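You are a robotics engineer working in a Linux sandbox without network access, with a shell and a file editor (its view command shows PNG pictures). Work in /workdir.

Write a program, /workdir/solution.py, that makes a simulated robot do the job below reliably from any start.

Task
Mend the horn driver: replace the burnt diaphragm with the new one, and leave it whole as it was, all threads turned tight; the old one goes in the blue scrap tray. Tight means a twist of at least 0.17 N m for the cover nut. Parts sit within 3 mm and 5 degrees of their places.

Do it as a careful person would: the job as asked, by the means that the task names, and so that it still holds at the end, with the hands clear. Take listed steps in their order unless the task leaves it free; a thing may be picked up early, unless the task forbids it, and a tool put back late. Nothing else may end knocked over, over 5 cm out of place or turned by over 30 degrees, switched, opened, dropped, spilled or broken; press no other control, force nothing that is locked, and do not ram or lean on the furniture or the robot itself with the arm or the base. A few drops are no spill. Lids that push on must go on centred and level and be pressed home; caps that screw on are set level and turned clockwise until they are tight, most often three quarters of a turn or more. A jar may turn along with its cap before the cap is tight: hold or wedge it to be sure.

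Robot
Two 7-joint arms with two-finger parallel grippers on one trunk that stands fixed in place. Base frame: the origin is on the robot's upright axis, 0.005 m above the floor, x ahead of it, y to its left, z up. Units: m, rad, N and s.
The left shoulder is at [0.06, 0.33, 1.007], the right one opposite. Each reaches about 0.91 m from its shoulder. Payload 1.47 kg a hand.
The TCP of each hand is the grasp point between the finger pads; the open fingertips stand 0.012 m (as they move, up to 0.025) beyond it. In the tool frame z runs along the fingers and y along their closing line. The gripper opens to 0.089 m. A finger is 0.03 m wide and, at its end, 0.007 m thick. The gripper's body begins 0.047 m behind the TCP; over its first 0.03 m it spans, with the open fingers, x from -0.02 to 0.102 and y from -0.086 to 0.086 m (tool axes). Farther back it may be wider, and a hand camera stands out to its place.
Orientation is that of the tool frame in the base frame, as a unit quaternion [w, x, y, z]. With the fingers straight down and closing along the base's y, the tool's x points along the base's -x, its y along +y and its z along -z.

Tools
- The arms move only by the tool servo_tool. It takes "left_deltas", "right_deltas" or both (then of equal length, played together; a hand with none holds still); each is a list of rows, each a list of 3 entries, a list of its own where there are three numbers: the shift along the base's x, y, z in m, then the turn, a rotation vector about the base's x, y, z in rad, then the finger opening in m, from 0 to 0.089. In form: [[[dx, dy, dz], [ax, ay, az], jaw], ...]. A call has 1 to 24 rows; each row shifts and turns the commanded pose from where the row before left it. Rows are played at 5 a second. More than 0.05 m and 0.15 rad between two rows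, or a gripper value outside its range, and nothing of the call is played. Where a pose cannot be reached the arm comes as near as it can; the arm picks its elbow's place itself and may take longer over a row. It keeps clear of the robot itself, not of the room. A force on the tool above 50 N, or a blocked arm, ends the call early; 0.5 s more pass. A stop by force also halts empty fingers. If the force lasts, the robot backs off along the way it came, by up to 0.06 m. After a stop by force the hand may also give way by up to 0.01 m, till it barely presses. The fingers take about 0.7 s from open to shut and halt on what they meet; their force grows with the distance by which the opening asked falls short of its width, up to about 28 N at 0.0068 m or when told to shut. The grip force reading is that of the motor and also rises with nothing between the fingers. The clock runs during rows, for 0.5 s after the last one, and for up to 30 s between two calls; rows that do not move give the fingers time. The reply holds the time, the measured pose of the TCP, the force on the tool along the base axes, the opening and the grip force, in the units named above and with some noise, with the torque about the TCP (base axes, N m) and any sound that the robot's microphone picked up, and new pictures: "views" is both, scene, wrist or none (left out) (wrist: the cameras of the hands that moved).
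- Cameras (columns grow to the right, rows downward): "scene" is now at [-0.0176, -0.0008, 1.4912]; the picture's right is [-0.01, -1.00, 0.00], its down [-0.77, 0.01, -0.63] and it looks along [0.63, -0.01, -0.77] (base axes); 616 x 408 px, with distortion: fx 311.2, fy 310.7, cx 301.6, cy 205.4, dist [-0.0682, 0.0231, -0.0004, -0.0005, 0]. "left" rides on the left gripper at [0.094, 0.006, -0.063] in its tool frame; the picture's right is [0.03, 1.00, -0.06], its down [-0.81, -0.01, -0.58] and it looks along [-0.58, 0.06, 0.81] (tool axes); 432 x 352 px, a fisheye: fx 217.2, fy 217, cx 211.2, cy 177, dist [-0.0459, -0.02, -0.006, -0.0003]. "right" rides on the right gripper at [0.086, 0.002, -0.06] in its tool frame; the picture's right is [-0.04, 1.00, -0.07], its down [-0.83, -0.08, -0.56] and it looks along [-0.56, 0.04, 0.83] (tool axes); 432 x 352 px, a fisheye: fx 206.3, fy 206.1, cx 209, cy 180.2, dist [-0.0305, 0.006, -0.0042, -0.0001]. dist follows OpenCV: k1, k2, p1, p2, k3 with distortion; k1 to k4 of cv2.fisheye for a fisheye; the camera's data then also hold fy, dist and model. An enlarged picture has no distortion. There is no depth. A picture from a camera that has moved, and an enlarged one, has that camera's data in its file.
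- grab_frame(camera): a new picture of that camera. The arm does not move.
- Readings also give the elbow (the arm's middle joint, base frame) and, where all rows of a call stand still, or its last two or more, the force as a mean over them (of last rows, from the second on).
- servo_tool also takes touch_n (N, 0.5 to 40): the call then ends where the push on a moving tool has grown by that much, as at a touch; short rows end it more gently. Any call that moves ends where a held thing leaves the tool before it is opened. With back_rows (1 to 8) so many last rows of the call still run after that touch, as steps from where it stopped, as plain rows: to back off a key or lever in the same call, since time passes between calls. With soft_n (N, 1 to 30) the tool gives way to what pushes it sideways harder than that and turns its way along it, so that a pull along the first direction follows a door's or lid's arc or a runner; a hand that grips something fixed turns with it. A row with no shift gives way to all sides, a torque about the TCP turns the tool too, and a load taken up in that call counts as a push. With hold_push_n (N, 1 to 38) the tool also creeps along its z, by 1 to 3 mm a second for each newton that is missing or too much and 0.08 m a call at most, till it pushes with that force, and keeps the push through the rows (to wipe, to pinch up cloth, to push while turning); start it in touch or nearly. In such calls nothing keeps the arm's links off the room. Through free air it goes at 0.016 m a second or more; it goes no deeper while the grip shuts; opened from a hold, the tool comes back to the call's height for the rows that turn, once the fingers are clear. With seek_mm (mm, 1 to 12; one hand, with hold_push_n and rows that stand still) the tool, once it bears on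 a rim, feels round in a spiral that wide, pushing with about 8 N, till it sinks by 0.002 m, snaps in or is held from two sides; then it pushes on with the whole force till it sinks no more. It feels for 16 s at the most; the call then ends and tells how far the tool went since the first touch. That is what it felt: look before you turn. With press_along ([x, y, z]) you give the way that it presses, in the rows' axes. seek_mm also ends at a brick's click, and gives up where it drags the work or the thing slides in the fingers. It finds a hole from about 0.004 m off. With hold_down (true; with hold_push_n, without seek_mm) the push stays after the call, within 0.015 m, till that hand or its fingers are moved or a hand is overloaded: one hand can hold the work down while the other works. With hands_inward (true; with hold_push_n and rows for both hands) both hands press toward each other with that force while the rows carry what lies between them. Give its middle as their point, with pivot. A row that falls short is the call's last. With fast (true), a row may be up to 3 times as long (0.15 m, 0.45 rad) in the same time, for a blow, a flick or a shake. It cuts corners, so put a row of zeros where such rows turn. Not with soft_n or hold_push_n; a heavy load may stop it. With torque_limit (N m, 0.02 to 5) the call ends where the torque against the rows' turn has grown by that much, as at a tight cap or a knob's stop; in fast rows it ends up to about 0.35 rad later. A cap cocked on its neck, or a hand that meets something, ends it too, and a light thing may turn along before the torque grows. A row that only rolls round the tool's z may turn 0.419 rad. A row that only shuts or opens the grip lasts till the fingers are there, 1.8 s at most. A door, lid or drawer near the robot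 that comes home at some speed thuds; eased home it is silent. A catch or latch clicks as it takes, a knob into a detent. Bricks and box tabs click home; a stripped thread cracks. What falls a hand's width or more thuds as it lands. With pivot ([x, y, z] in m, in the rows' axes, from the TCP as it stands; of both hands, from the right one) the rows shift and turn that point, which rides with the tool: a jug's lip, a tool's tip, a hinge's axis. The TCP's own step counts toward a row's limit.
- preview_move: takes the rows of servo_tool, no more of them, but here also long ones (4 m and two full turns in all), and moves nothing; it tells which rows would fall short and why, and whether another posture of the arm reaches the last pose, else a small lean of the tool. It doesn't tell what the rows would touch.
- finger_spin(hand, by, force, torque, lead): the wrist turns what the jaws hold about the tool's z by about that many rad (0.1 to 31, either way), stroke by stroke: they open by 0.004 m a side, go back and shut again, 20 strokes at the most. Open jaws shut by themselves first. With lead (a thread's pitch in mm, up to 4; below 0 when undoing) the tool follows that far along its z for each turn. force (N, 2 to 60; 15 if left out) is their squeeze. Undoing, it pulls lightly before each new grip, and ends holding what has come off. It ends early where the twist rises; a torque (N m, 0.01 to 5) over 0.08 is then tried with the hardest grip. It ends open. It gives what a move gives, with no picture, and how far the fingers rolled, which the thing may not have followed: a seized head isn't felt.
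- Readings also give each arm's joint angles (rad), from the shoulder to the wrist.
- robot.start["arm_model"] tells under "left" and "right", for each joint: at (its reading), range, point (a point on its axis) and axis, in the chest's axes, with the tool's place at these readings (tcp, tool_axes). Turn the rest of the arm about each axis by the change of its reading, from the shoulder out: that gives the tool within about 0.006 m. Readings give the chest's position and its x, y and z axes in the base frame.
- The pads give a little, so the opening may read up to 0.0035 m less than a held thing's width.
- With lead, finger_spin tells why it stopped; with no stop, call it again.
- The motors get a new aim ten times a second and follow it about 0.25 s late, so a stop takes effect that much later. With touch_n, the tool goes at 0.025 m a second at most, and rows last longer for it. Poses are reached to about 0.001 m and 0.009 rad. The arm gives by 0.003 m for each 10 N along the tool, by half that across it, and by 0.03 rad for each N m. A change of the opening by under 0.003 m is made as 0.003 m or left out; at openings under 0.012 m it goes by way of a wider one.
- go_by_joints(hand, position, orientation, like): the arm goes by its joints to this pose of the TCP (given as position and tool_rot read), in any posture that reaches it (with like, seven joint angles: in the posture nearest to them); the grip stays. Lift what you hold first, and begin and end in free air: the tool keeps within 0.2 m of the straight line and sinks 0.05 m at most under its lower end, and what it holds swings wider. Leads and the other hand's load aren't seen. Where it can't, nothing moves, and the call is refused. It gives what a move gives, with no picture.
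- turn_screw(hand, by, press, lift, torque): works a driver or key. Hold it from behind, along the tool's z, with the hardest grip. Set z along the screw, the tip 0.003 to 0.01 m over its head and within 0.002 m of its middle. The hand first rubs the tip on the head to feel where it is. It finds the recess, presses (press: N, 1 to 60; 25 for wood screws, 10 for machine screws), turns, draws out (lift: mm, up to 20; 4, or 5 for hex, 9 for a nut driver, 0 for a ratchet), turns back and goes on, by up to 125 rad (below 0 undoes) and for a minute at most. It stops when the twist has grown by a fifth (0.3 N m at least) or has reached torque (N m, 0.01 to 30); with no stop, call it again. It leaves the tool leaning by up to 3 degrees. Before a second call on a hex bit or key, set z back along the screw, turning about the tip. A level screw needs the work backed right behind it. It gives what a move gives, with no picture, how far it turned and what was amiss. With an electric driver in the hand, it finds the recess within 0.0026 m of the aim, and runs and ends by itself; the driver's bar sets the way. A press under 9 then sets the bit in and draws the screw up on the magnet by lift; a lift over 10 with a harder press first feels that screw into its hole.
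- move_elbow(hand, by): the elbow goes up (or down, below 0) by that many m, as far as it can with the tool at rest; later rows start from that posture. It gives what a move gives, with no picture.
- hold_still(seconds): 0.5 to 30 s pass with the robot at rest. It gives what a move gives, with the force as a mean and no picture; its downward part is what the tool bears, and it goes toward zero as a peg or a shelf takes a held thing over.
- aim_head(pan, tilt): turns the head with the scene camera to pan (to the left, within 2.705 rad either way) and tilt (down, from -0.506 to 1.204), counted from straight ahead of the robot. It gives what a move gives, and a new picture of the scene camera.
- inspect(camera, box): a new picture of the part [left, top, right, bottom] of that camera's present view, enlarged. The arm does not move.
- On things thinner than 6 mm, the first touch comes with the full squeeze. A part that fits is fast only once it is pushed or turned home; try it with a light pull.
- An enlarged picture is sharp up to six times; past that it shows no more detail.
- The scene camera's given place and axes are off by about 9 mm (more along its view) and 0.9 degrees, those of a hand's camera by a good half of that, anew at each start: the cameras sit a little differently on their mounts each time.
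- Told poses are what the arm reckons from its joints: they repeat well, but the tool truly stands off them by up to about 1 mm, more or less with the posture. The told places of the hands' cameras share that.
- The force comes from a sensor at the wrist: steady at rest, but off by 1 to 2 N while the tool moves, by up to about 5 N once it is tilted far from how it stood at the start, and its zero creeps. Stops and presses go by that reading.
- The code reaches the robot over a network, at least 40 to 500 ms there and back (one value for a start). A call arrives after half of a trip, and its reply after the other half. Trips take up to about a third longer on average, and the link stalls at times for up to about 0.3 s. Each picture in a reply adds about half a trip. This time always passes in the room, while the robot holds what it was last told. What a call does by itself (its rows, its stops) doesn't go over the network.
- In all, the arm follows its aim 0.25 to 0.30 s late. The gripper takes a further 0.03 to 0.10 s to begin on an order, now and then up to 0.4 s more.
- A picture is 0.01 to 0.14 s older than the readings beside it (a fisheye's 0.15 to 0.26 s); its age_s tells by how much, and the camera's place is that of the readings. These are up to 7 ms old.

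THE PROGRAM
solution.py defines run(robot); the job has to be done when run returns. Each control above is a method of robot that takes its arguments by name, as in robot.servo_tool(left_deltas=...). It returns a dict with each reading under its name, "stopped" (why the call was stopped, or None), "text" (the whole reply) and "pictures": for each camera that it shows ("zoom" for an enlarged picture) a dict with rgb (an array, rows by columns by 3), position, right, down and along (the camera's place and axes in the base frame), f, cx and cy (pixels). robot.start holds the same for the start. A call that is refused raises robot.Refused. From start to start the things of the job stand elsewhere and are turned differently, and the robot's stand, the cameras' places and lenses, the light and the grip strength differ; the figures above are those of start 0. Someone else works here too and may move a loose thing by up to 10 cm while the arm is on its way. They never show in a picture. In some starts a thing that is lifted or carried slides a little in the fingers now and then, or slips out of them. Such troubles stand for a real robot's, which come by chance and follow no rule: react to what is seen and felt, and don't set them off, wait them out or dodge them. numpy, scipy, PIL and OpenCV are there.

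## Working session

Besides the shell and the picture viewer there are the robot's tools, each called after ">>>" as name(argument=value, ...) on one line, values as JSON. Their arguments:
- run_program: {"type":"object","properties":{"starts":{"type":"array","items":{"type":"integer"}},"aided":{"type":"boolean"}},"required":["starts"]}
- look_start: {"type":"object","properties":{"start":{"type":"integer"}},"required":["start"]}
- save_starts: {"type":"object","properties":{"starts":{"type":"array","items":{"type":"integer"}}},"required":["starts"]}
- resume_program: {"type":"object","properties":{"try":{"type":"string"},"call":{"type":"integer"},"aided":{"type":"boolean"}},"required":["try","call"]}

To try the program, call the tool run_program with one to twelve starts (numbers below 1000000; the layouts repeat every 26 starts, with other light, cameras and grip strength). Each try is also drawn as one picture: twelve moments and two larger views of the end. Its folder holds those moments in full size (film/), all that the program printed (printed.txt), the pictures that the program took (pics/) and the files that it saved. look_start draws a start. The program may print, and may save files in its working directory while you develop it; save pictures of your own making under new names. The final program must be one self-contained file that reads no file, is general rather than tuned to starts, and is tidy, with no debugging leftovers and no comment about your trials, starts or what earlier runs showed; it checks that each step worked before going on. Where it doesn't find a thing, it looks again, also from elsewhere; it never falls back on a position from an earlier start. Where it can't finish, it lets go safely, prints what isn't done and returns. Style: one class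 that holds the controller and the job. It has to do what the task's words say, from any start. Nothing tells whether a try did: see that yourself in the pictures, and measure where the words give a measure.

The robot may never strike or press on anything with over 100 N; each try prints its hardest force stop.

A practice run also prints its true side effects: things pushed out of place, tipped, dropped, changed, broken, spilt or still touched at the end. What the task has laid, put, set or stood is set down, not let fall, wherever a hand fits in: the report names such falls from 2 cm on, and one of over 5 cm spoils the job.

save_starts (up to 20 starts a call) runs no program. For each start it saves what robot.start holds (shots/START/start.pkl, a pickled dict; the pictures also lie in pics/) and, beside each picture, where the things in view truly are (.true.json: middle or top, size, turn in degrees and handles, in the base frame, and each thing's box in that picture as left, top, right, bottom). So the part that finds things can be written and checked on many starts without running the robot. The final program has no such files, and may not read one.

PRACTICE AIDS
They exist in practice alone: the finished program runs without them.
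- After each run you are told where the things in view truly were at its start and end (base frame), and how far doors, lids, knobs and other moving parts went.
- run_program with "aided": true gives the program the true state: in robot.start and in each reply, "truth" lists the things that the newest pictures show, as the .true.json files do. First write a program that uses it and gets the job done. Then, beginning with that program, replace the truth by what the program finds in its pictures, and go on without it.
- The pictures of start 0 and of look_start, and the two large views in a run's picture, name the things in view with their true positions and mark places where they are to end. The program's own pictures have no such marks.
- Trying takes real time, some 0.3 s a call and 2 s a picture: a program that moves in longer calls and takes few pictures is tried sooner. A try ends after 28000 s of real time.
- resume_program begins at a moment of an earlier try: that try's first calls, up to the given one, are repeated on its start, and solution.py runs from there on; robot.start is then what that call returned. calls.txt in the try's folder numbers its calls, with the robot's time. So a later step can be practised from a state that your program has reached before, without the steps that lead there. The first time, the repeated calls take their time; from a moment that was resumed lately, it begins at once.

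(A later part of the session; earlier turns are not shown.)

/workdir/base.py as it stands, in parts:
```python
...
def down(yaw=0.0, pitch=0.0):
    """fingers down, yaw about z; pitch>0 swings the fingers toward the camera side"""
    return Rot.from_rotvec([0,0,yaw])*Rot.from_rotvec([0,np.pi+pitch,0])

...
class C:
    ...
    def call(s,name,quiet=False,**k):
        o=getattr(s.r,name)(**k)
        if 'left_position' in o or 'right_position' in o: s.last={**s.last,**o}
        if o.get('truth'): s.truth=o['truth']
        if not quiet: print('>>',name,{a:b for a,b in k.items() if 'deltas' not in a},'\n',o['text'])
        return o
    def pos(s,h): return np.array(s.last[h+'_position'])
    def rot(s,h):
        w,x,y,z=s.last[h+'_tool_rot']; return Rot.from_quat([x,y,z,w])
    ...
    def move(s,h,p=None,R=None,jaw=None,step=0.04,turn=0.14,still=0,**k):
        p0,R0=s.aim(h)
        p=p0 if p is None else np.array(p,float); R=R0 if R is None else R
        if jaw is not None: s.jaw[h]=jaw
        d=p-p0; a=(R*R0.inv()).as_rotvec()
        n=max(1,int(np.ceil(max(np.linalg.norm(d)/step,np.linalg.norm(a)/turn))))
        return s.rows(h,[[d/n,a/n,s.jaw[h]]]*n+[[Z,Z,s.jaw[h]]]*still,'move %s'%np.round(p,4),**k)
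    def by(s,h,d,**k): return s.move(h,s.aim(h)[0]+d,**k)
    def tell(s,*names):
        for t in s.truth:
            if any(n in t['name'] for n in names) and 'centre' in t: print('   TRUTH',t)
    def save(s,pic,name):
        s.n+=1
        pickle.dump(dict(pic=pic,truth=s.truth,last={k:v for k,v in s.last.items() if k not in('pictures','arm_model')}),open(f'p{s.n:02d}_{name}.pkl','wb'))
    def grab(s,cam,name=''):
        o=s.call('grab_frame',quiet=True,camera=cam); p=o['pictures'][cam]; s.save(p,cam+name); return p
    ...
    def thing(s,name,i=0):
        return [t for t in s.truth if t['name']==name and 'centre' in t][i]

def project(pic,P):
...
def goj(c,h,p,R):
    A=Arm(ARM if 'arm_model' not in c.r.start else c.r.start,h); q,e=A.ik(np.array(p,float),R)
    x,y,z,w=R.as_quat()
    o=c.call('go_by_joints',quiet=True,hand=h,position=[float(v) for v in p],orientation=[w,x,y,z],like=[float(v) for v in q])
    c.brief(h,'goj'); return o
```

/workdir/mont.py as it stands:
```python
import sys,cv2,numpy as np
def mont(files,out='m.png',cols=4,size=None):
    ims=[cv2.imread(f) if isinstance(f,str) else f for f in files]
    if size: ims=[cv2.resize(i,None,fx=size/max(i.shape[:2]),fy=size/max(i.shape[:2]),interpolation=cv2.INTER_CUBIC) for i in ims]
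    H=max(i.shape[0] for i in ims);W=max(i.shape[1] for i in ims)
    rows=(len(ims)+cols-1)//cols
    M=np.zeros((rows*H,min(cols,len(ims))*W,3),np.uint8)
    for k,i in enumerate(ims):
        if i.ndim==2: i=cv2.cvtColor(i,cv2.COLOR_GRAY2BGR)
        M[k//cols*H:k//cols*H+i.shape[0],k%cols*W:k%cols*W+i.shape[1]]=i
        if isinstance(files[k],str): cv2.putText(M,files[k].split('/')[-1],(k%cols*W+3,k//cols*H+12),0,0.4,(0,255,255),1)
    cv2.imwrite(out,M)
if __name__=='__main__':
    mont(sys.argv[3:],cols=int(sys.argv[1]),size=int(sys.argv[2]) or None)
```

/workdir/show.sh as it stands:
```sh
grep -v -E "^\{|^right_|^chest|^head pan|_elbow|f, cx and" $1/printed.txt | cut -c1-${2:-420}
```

```bash
cd /workdir; R=$(ls -d runs/* | tail -1); bash show.sh $R 700 | sed 's/ q \[.*, \([-0-9.]*\)\] stop/ j7 \1/' | grep -v "0.763\]" | cut -c1-240 | tail -70; python3 mont.py 3 0 $R/pics/*zoom*.png
```

```text
move [0.6037 0.2197 0.885 ] t 263.3 p [0.6039, 0.2194, 0.8848] F [0.2, -0.3, -1.9] M [0.06, 0.03, 0.0] w 0.0325 g 28.1 j7 0.178 None
move [0.6047 0.2197 0.872 ] t 264.3 p [0.6054, 0.2195, 0.8728] F [0.3, -0.2, -1.9] M [0.04, 0.04, 0.01] w 0.0325 g 28.1 j7 0.176 None
move [0.6047 0.2197 0.842 ] t 267.9 p [0.6052, 0.2199, 0.8492] F [0.4, 0.0, -1.7] M [0.02, 0.06, 0.01] w 0.0325 g 28.3 j7 0.173 stopped in row 16 (left hand): the force on the tool changed by as much as was asked; the commanded pose now lie
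move [0.6047 0.2197 0.8492] t 268.9 p [0.6054, 0.2198, 0.8494] F [0.4, -0.2, 0.1] M [0.05, 0.06, 0.01] w 0.05 g 0.0 j7 0.173 None
move [0.6047 0.2197 0.8992] t 269.9 p [0.605, 0.2202, 0.8986] F [0.3, -0.2, 0.1] M [0.05, 0.05, 0.0] w 0.05 g 0.1 j7 0.178 None
   TRUTH {'name': 'horn driver magnet', 'centre': [0.604, 0.22, 0.794], 'size': [0.126, 0.126, 0.077], 'yaw': -137.0, 'tilt': 0, 'foot_top_z': [0.755, 0.832]}
   TRUTH {'name': 'throat cover', 'centre': [0.604, 0.22, 0.827], 'size': [0.126, 0.126, 0.025], 'yaw': -138.0, 'tilt': 0, 'foot_top_z': [0.815, 0.84]}
move [0.62 0.1  0.9 ] t 272.1 p [0.6203, 0.0997, 0.8999] F [0.1, -0.1, 0.0] M [0.03, 0.01, 0.0] w 0.0318 g 0.0 j7 -0.511 None
move [0.62  0.1   0.783] t 273.4 p [0.6204, 0.1006, 0.7827] F [0.4, -0.1, 0.0] M [0.03, 0.07, 0.0] w 0.0318 g 0.1 j7 -0.494 None
move [0.62  0.1   0.783] t 274.4 p [0.6204, 0.1006, 0.7828] F [0.5, -0.1, 0.4] M [0.04, 0.07, 0.0] w 0.0203 g 27.8 j7 -0.494 None
move [0.62 0.1  0.89] t 275.7 p [0.6196, 0.1003, 0.8893] F [0.3, -0.1, -0.3] M [0.04, 0.05, 0.0] w 0.0203 g 28.5 j7 -0.506 None
move [0.62 0.1  0.89] t 276.7 p [0.6204, 0.1007, 0.89] F [0.1, 0.5, 0.1] M [-0.05, 0.03, 0.01] w 0.0203 g 28.1 j7 0.143 None
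move [0.62 0.1  0.89] t 278.7 p [0.6202, 0.1003, 0.8896] F [0.3, 0.0, -0.4] M [0.02, 0.06, 0.01] w 0.0203 g 28.2 j7 2.498 None
move [0.639 0.182 0.879] t 280.6 p [0.6382, 0.1806, 0.8785] F [0.4, -0.3, -0.1] M [0.05, 0.06, 0.0] w 0.0203 g 27.4 j7 2.335 None
move [0.642 0.182 0.865] t 281.6 p [0.6421, 0.1805, 0.8648] F [0.7, -0.2, 0.0] M [0.03, 0.09, 0.01] w 0.0203 g 28.1 j7 2.327 None
move [0.642 0.182 0.85 ] t 283.5 p [0.6419, 0.1808, 0.8591] F [0.3, -0.2, -0.1] M [0.05, 0.04, 0.01] w 0.0196 g 27.7 j7 2.325 stopped in row 7 (left hand): the force on the tool changed by as much as was asked; the commanded pose now lies o
   TRUTH {'name': 'cover nut', 'centre': [0.642, 0.182, 0.84], 'size': [0.021, 0.021, 0.016], 'yaw': -31.0, 'tilt': 0, 'foot_top_z': [0.832, 0.849]}
move [0.642  0.182  0.8671] t 285.2 p [0.6426, 0.1822, 0.8682] F [0.4, -0.1, -0.4] M [0.03, 0.06, 0.0] w 0.0196 g 27.5 j7 2.327 None
move [0.641 0.182 0.865] t 286.0 p [0.6413, 0.1817, 0.866] F [0.3, -0.2, -0.2] M [0.04, 0.04, 0.01] w 0.0196 g 28.2 j7 2.327 None
move [0.641 0.182 0.85 ] t 288.1 p [0.6416, 0.1816, 0.8589] F [0.4, 0.0, 0.1] M [0.02, 0.04, 0.01] w 0.0196 g 27.9 j7 2.325 stopped in row 8 (left hand): the force on the tool changed by as much as was asked; the commanded pose now lies on 
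   TRUTH {'name': 'cover nut', 'centre': [0.641, 0.182, 0.84], 'size': [0.021, 0.021, 0.016], 'yaw': -31.0, 'tilt': 0, 'foot_top_z': [0.832, 0.848]}
move [0.641  0.182  0.8669] t 289.1 p [0.6405, 0.1819, 0.8662] F [0.4, -0.3, -0.3] M [0.07, 0.06, 0.0] w 0.0196 g 28.3 j7 2.328 None
move [0.64  0.182 0.865] t 289.8 p [0.6407, 0.182, 0.8654] F [0.4, -0.2, -0.4] M [0.04, 0.06, 0.01] w 0.0196 g 27.7 j7 2.327 None
move [0.64  0.182 0.85 ] t 291.9 p [0.6403, 0.1817, 0.8582] F [0.1, 0.1, 0.2] M [0.03, 0.06, 0.01] w 0.0196 g 27.6 j7 2.325 stopped in row 8 (left hand): the force on the tool changed by as much as was asked; the commanded pose now lies on 
   TRUTH {'name': 'cover nut', 'centre': [0.64, 0.182, 0.839], 'size': [0.021, 0.021, 0.016], 'yaw': -30.0, 'tilt': 0, 'foot_top_z': [0.831, 0.848]}
move [0.639  0.182  0.8572] t 292.9 p [0.6391, 0.1818, 0.8569] F [0.3, -0.1, 0.0] M [0.03, 0.04, 0.01] w 0.0196 g 27.7 j7 2.325 None
turn t 296.2 p [0.6389, 0.182, 0.8564] F [0.3, -0.3, 0.0] M [0.05, 0.04, 0.01] w 0.0196 g 28.1 j7 -2.334 None
back t 299.7 p [0.6393, 0.1825, 0.8568] F [0.1, -0.3, 0.0] M [0.06, 0.02, 0.01] w 0.0297 g 0.1 j7 2.32 None
turn t 303.5 p [0.6384, 0.1817, 0.8561] F [-2.5, -0.3, 3.0] M [0.02, 0.04, 0.03] w 0.0206 g 28.0 j7 -2.337 None
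back t 307.3 p [0.6385, 0.1817, 0.8558] F [0.1, -0.1, 0.2] M [0.04, 0.01, 0.01] w 0.0301 g 0.1 j7 2.339 None
turn t 310.8 p [0.6384, 0.1816, 0.855] F [-2.7, -1.4, 0.5] M [0.08, 0.05, 0.03] w 0.0196 g 28.1 j7 -2.327 None
back t 314.5 p [0.6396, 0.1815, 0.8552] F [0.3, 0.0, 0.1] M [0.02, 0.05, 0.01] w 0.0297 g 0.0 j7 2.332 None
turn t 318.0 p [0.6395, 0.1819, 0.8545] F [0.6, -1.3, 0.4] M [0.05, 0.04, -0.01] w 0.0206 g 27.5 j7 -2.323 None
back t 321.4 p [0.639, 0.182, 0.854] F [0.2, -0.3, -0.2] M [0.06, 0.04, 0.0] w 0.0301 g 0.1 j7 2.34 None
turn t 325.2 p [0.6387, 0.182, 0.8532] F [0.0, -0.5, 0.1] M [0.01, 0.03, 0.02] w 0.0203 g 28.0 j7 -2.325 None
back t 328.8 p [0.6391, 0.1818, 0.8534] F [0.2, -0.2, 0.1] M [0.04, 0.04, 0.01] w 0.0297 g 0.0 j7 2.335 None
turn t 332.5 p [0.639, 0.1821, 0.8527] F [0.5, -0.8, 0.0] M [0.07, 0.04, 0.0] w 0.0196 g 27.9 j7 -2.314 None
back t 335.9 p [0.6394, 0.1819, 0.8521] F [0.1, -0.2, -0.2] M [0.04, 0.02, 0.01] w 0.0297 g 0.0 j7 2.334 None
turn t 339.7 p [0.6386, 0.1817, 0.8516] F [-0.1, -0.2, 0.0] M [0.02, -0.01, -0.01] w 0.0206 g 28.4 j7 -2.32 None
back t 343.2 p [0.6391, 0.1822, 0.8516] F [0.2, -0.1, 0.0] M [0.04, 0.03, 0.01] w 0.0301 g 0.1 j7 2.332 None
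turn t 346.6 p [0.6389, 0.1817, 0.8511] F [0.4, -1.3, 0.0] M [0.05, 0.07, 0.03] w 0.0203 g 27.7 j7 -2.334 None
back t 349.9 p [0.6395, 0.1818, 0.8517] F [0.3, 0.0, -0.2] M [0.03, 0.05, 0.0] w 0.0304 g 0.1 j7 2.335 None
turn t 353.7 p [0.6387, 0.1816, 0.85] F [0.3, -0.2, -0.1] M [0.04, 0.03, -0.01] w 0.0196 g 28.3 j7 -2.316 None
back t 357.1 p [0.6394, 0.1818, 0.8503] F [0.2, -0.2, 0.1] M [0.03, 0.04, 0.0] w 0.0297 g 0.1 j7 2.325 None
turn t 359.4 p [0.6398, 0.1815, 0.85] F [1.0, -0.6, -0.1] M [-0.06, 0.04, -0.14] w 0.0196 g 27.7 j7 0.202 stopped in row 8 (left hand): the torque grew by the amount asked; the commanded pose is now the measured one
   TRUTH {'name': 'horn driver magnet', 'centre': [0.604, 0.22, 0.794], 'size': [0.126, 0.126, 0.077], 'yaw': -137.0, 'tilt': 0, 'foot_top_z': [0.755, 0.832]}
   TRUTH {'name': 'cover nut', 'centre': [0.639, 0.182, 0.829], 'size': [0.021, 0.021, 0.016], 'yaw': 154.0, 'tilt': 0, 'foot_top_z': [0.82, 0.837]}
 t 360.5 p [0.6398, 0.1816, 0.85] F [0.3, 0.0, -0.1] M [0.01, 0.05, 0.01] w 0.0297 g 0.1 j7 0.209 None
move [0.6398 0.1815 0.85  ] t 361.4 p [0.6399, 0.1821, 0.8501] F [0.1, -0.1, -0.2] M [0.04, 0.02, 0.01] w 0.0297 g 0.1 j7 0.949 None
 t 362.6 p [0.6395, 0.1823, 0.85] F [-1.3, 0.9, -0.1] M [0.03, 0.17, 0.0] w 0.0196 g 27.9 j7 0.949 None
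tight t 363.4 p [0.6398, 0.1826, 0.8504] F [-3.1, 1.6, 0.7] M [0.05, 0.06, 0.18] w 0.0196 g 28.2 j7 0.916 None
tight t 364.2 p [0.6397, 0.1824, 0.8504] F [-1.2, 1.7, -0.1] M [0.04, 0.04, 0.24] w 0.0196 g 27.5 j7 0.885 None
tight t 364.9 p [0.6397, 0.1822, 0.8503] F [-3.3, 2.9, 0.7] M [0.09, 0.03, 0.27] w 0.0196 g 27.5 j7 0.848 None
tight t 365.7 p [0.6397, 0.1822, 0.8503] F [-3.0, 2.0, 0.6] M [0.04, 0.06, 0.32] w 0.0196 g 28.2 j7 0.815 None
tight t 366.5 p [0.6397, 0.1821, 0.8503] F [-2.9, 1.7, 0.6] M [-0.08, 0.04, 0.31] w 0.0199 g 27.7 j7 0.777 None
tight t 367.2 p [0.6397, 0.1823, 0.8503] F [-0.2, 0.6, -0.1] M [0.01, 0.0, 0.32] w 0.0199 g 28.4 j7 0.733 None
tight t 368.0 p [0.6399, 0.1823, 0.8503] F [-1.0, 1.8, 0.3] M [0.13, 0.07, 0.21] w 0.0203 g 28.2 j7 0.7 None
tight t 368.8 p [0.6396, 0.1821, 0.8503] F [-0.1, 1.1, -0.1] M [0.04, 0.05, 0.27] w 0.0203 g 28.3 j7 0.665 None
tight t 369.6 p [0.64, 0.1822, 0.8503] F [-2.4, 1.4, 0.6] M [0.02, 0.07, 0.25] w 0.0206 g 27.8 j7 0.623 None
tight t 370.3 p [0.6401, 0.1822, 0.8503] F [-0.1, 0.2, -0.3] M [0.0, 0.0, 0.22] w 0.0206 g 28.1 j7 0.585 None
tight t 371.1 p [0.6403, 0.1822, 0.8503] F [0.3, -0.1, -0.2] M [0.03, 0.03, 0.22] w 0.0206 g 27.5 j7 0.546 None
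tight t 371.9 p [0.6403, 0.1821, 0.8503] F [0.2, 0.0, -0.1] M [-0.03, 0.02, 0.12] w 0.0206 g 27.8 j7 0.508 None
tight t 372.7 p [0.6403, 0.1821, 0.8503] F [0.0, -0.1, -0.2] M [-0.03, -0.01, 0.16] w 0.0213 g 27.8 j7 0.475 None
tight t 373.4 p [0.6402, 0.182, 0.8502] F [0.6, -0.7, -0.2] M [0.15, 0.05, 0.11] w 0.0213 g 28.2 j7 0.436 None
tight t 374.2 p [0.6402, 0.182, 0.8502] F [0.5, -0.3, -0.1] M [0.04, 0.04, 0.11] w 0.0206 g 28.0 j7 0.398 None
tight t 375.0 p [0.6402, 0.1819, 0.8501] F [0.2, -0.2, -0.1] M [0.03, 0.03, 0.11] w 0.0206 g 27.5 j7 0.361 None
   TRUTH {'name': 'horn driver magnet', 'centre': [0.604, 0.22, 0.794], 'size': [0.126, 0.126, 0.077], 'yaw': -137.0, 'tilt': 0, 'foot_top_z': [0.755, 0.832]}
   TRUTH {'name': 'cover nut', 'centre': [0.639, 0.182, 0.829], 'size': [0.021, 0.021, 0.016], 'yaw': 147.0, 'tilt': 0, 'foot_top_z': [0.82, 0.837]}
```

View /workdir/m.png

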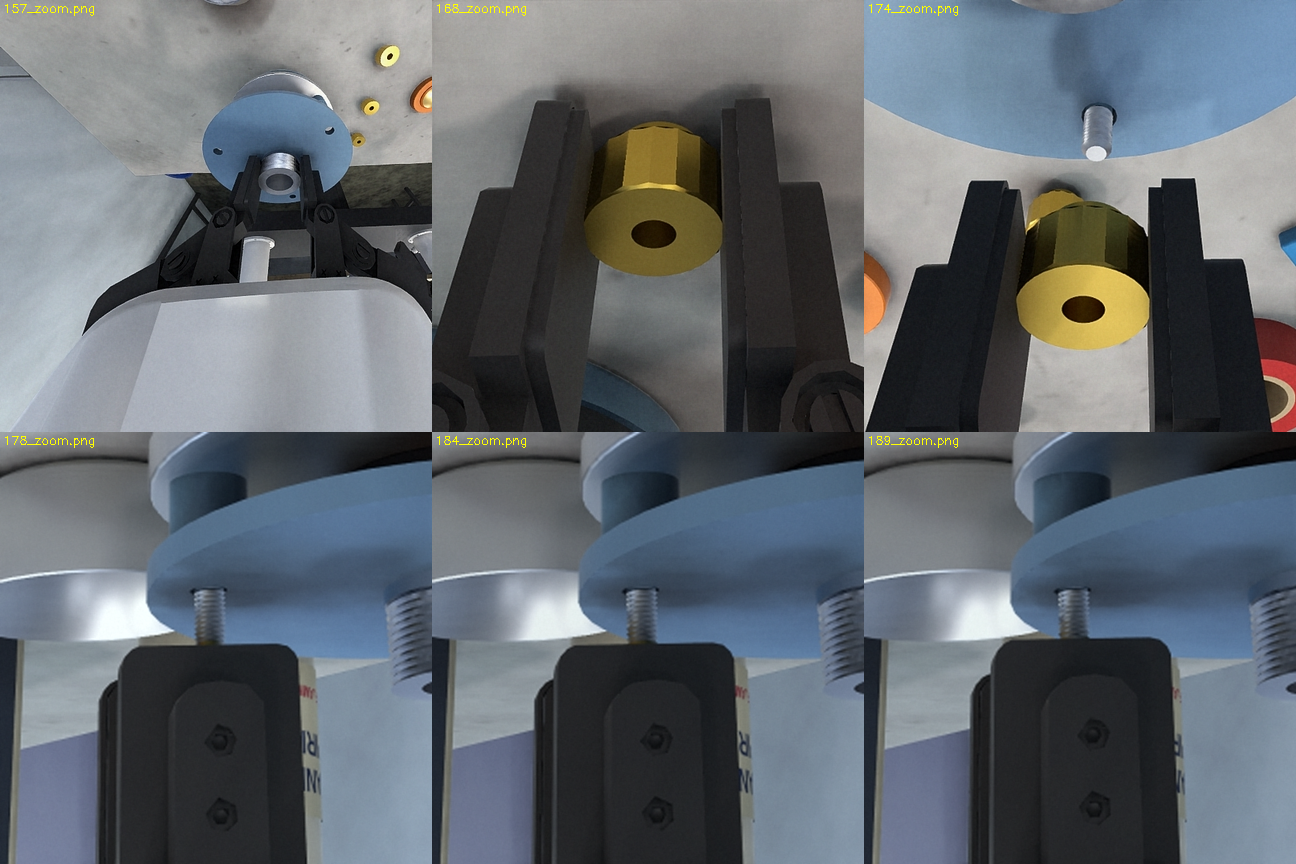

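```bash
cd /workdir; cat >> base.py <<'E'

def zoom2(c,cam,base,P,rad,name='',zs=(0,)):
    """base: a picture dict with the present camera pose"""
    A=np.array([base['right'],base['down'],base['along']])
    t=np.linspace(0,2*np.pi,24); pts=np.vstack([np.array(P)+np.c_[rad*np.cos(t),rad*np.sin(t),0*t+z] for z in zs])
    q=(pts-base['position'])@A.T; q=q[:,:2]/q[:,2:]
    (x0,y0),(x1,y1)=q.min(0),q.max(0)
    uv=project(base,base['position']+np.array([[x0,y0,1],[x1,y0,1],[x1,y1,1],[x0,y1,1]])@A)
    H,W=base['rgb'].shape[:2]
    box=[int(max(0,uv[0,0],uv[3,0])),int(max(0,uv[0,1],uv[1,1])),int(min(W,uv[1,0]+1,uv[2,0]+1)),int(min(H,uv[2,1]+1,uv[3,1]+1))]
    o=c.call('inspect',quiet=True,camera=cam,box=box); p=o['pictures']['zoom']; c.save(p,name); return p
def present(c,h):
    st=c.r.start; p=st['pictures'][h]; w,x,y,z=st[h+'_tool_rot']; D=c.rot(h)*Rot.from_quat([x,y,z,w]).inv()
    return {**p,'position':c.pos(h)+D.apply(p['position']-st[h+'_position']),**{k:D.apply(p[k]) for k in('right','down','along')}}
E
cat armdata.py kin.py base.py > solution.py; cat >> solution.py <<'E'
def run(robot):
    c=C(robot); h='left'
    goj(c,'right',[0.36,-0.56,1.08],down(np.pi/2))
    goj(c,'left',[0.36,0.58,1.08],down(-np.pi/2))
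    o=c.call('aim_head',quiet=True,pan=0.1,tilt=0.8); sc=o['pictures']['scene']; c.save(sc,'scene')
    for box in ([120,110,380,285],[240,110,500,285]):
        o=c.call('inspect',quiet=True,camera='scene',box=box); c.save(o['pictures']['zoom'],'wide')
    c.grab('scene')
    m=np.array(c.thing('throat cover')['centre']); top=c.thing('throat cover')['foot_top_z'][1]
    nuts=[np.array(c.thing('cover nut',i)['centre']) for i in range(3)]
    d=np.array(c.thing('new diaphragm')['centre']); tr=np.array(c.thing('blue scrap tray')['centre'])
    c.tell('')
    m[:2]=np.mean(nuts,0)[:2]
    def clamp(p,h,r=0.69):
        s=np.array([0.06,0.33 if h=='left' else -0.33]); v=p[:2]-s; n=np.linalg.norm(v)
        return np.r_[s+v*min(1,r/n),p[2]],np.arctan2(v[1],v[0])
    p,a=clamp(m,h)
    c.move(h,p+[0,0,0.16],down(a+np.pi+2.0))
    for roll,z in[(2.0,0.16),(2.0,0.065),(0,0.065),(-2.0,0.065),(-2.0,0.16)]:
        c.move(h,p+[0,0,z],down(a+np.pi+roll),still=2)
        zoom2(c,h,present(c,h),m+[0,0,0.01],0.072,'cal',zs=(0,-0.016))
    if np.hypot(m[0]-0.06,m[1]-0.33)<0.71:
        c.move(h,m+[0,0,0.08],down(a+np.pi-1.57),jaw=0.05)
        c.move(h,[m[0],m[1],top+0.01],still=2)
        c.move(h,jaw=0,still=2)
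        for i in range(4): c.by(h,[0,0,0.002],still=2)
        c.by(h,[-0.02,0,0],step=0.005,still=2)
        c.grab(h); c.tell('magnet')
        c.by(h,[0,0,-0.008],step=0.002,still=2)
        c.move(h,jaw=0.05); c.by(h,[0,0,0.08])
    c.move(h,m+[-0.07,0.08,0.06],down(a+np.pi+1.0))
    c.move(h,m+[-0.07,0.08,0.03],down(a+np.pi+2.3,-0.45),still=2)
    zoom2(c,h,present(c,h),m+[0,0,-0.02],0.07,'side',zs=(-0.02,0.03)); c.tell('ring','burnt','magnet')
    for P,name in[(d,'dia'),(tr,'tray')]:
        g='left' if P[1]>0 else 'right'
        if g!=h:
            c.by(h,[0,0,0.1]); c.move(h,[0.36,0.56*(1 if h=='left' else -1),1.08],down(np.pi)); h=g
        else: c.by(h,[0,0,0.06])
        p,a=clamp(P,h)
        c.move(h,p+[0,0,0.14],down(a+np.pi+(1 if h=='left' else -1)*1.3),still=2)
        zoom2(c,h,present(c,h),P,0.1,name)
E
```

```text
(no output)
```

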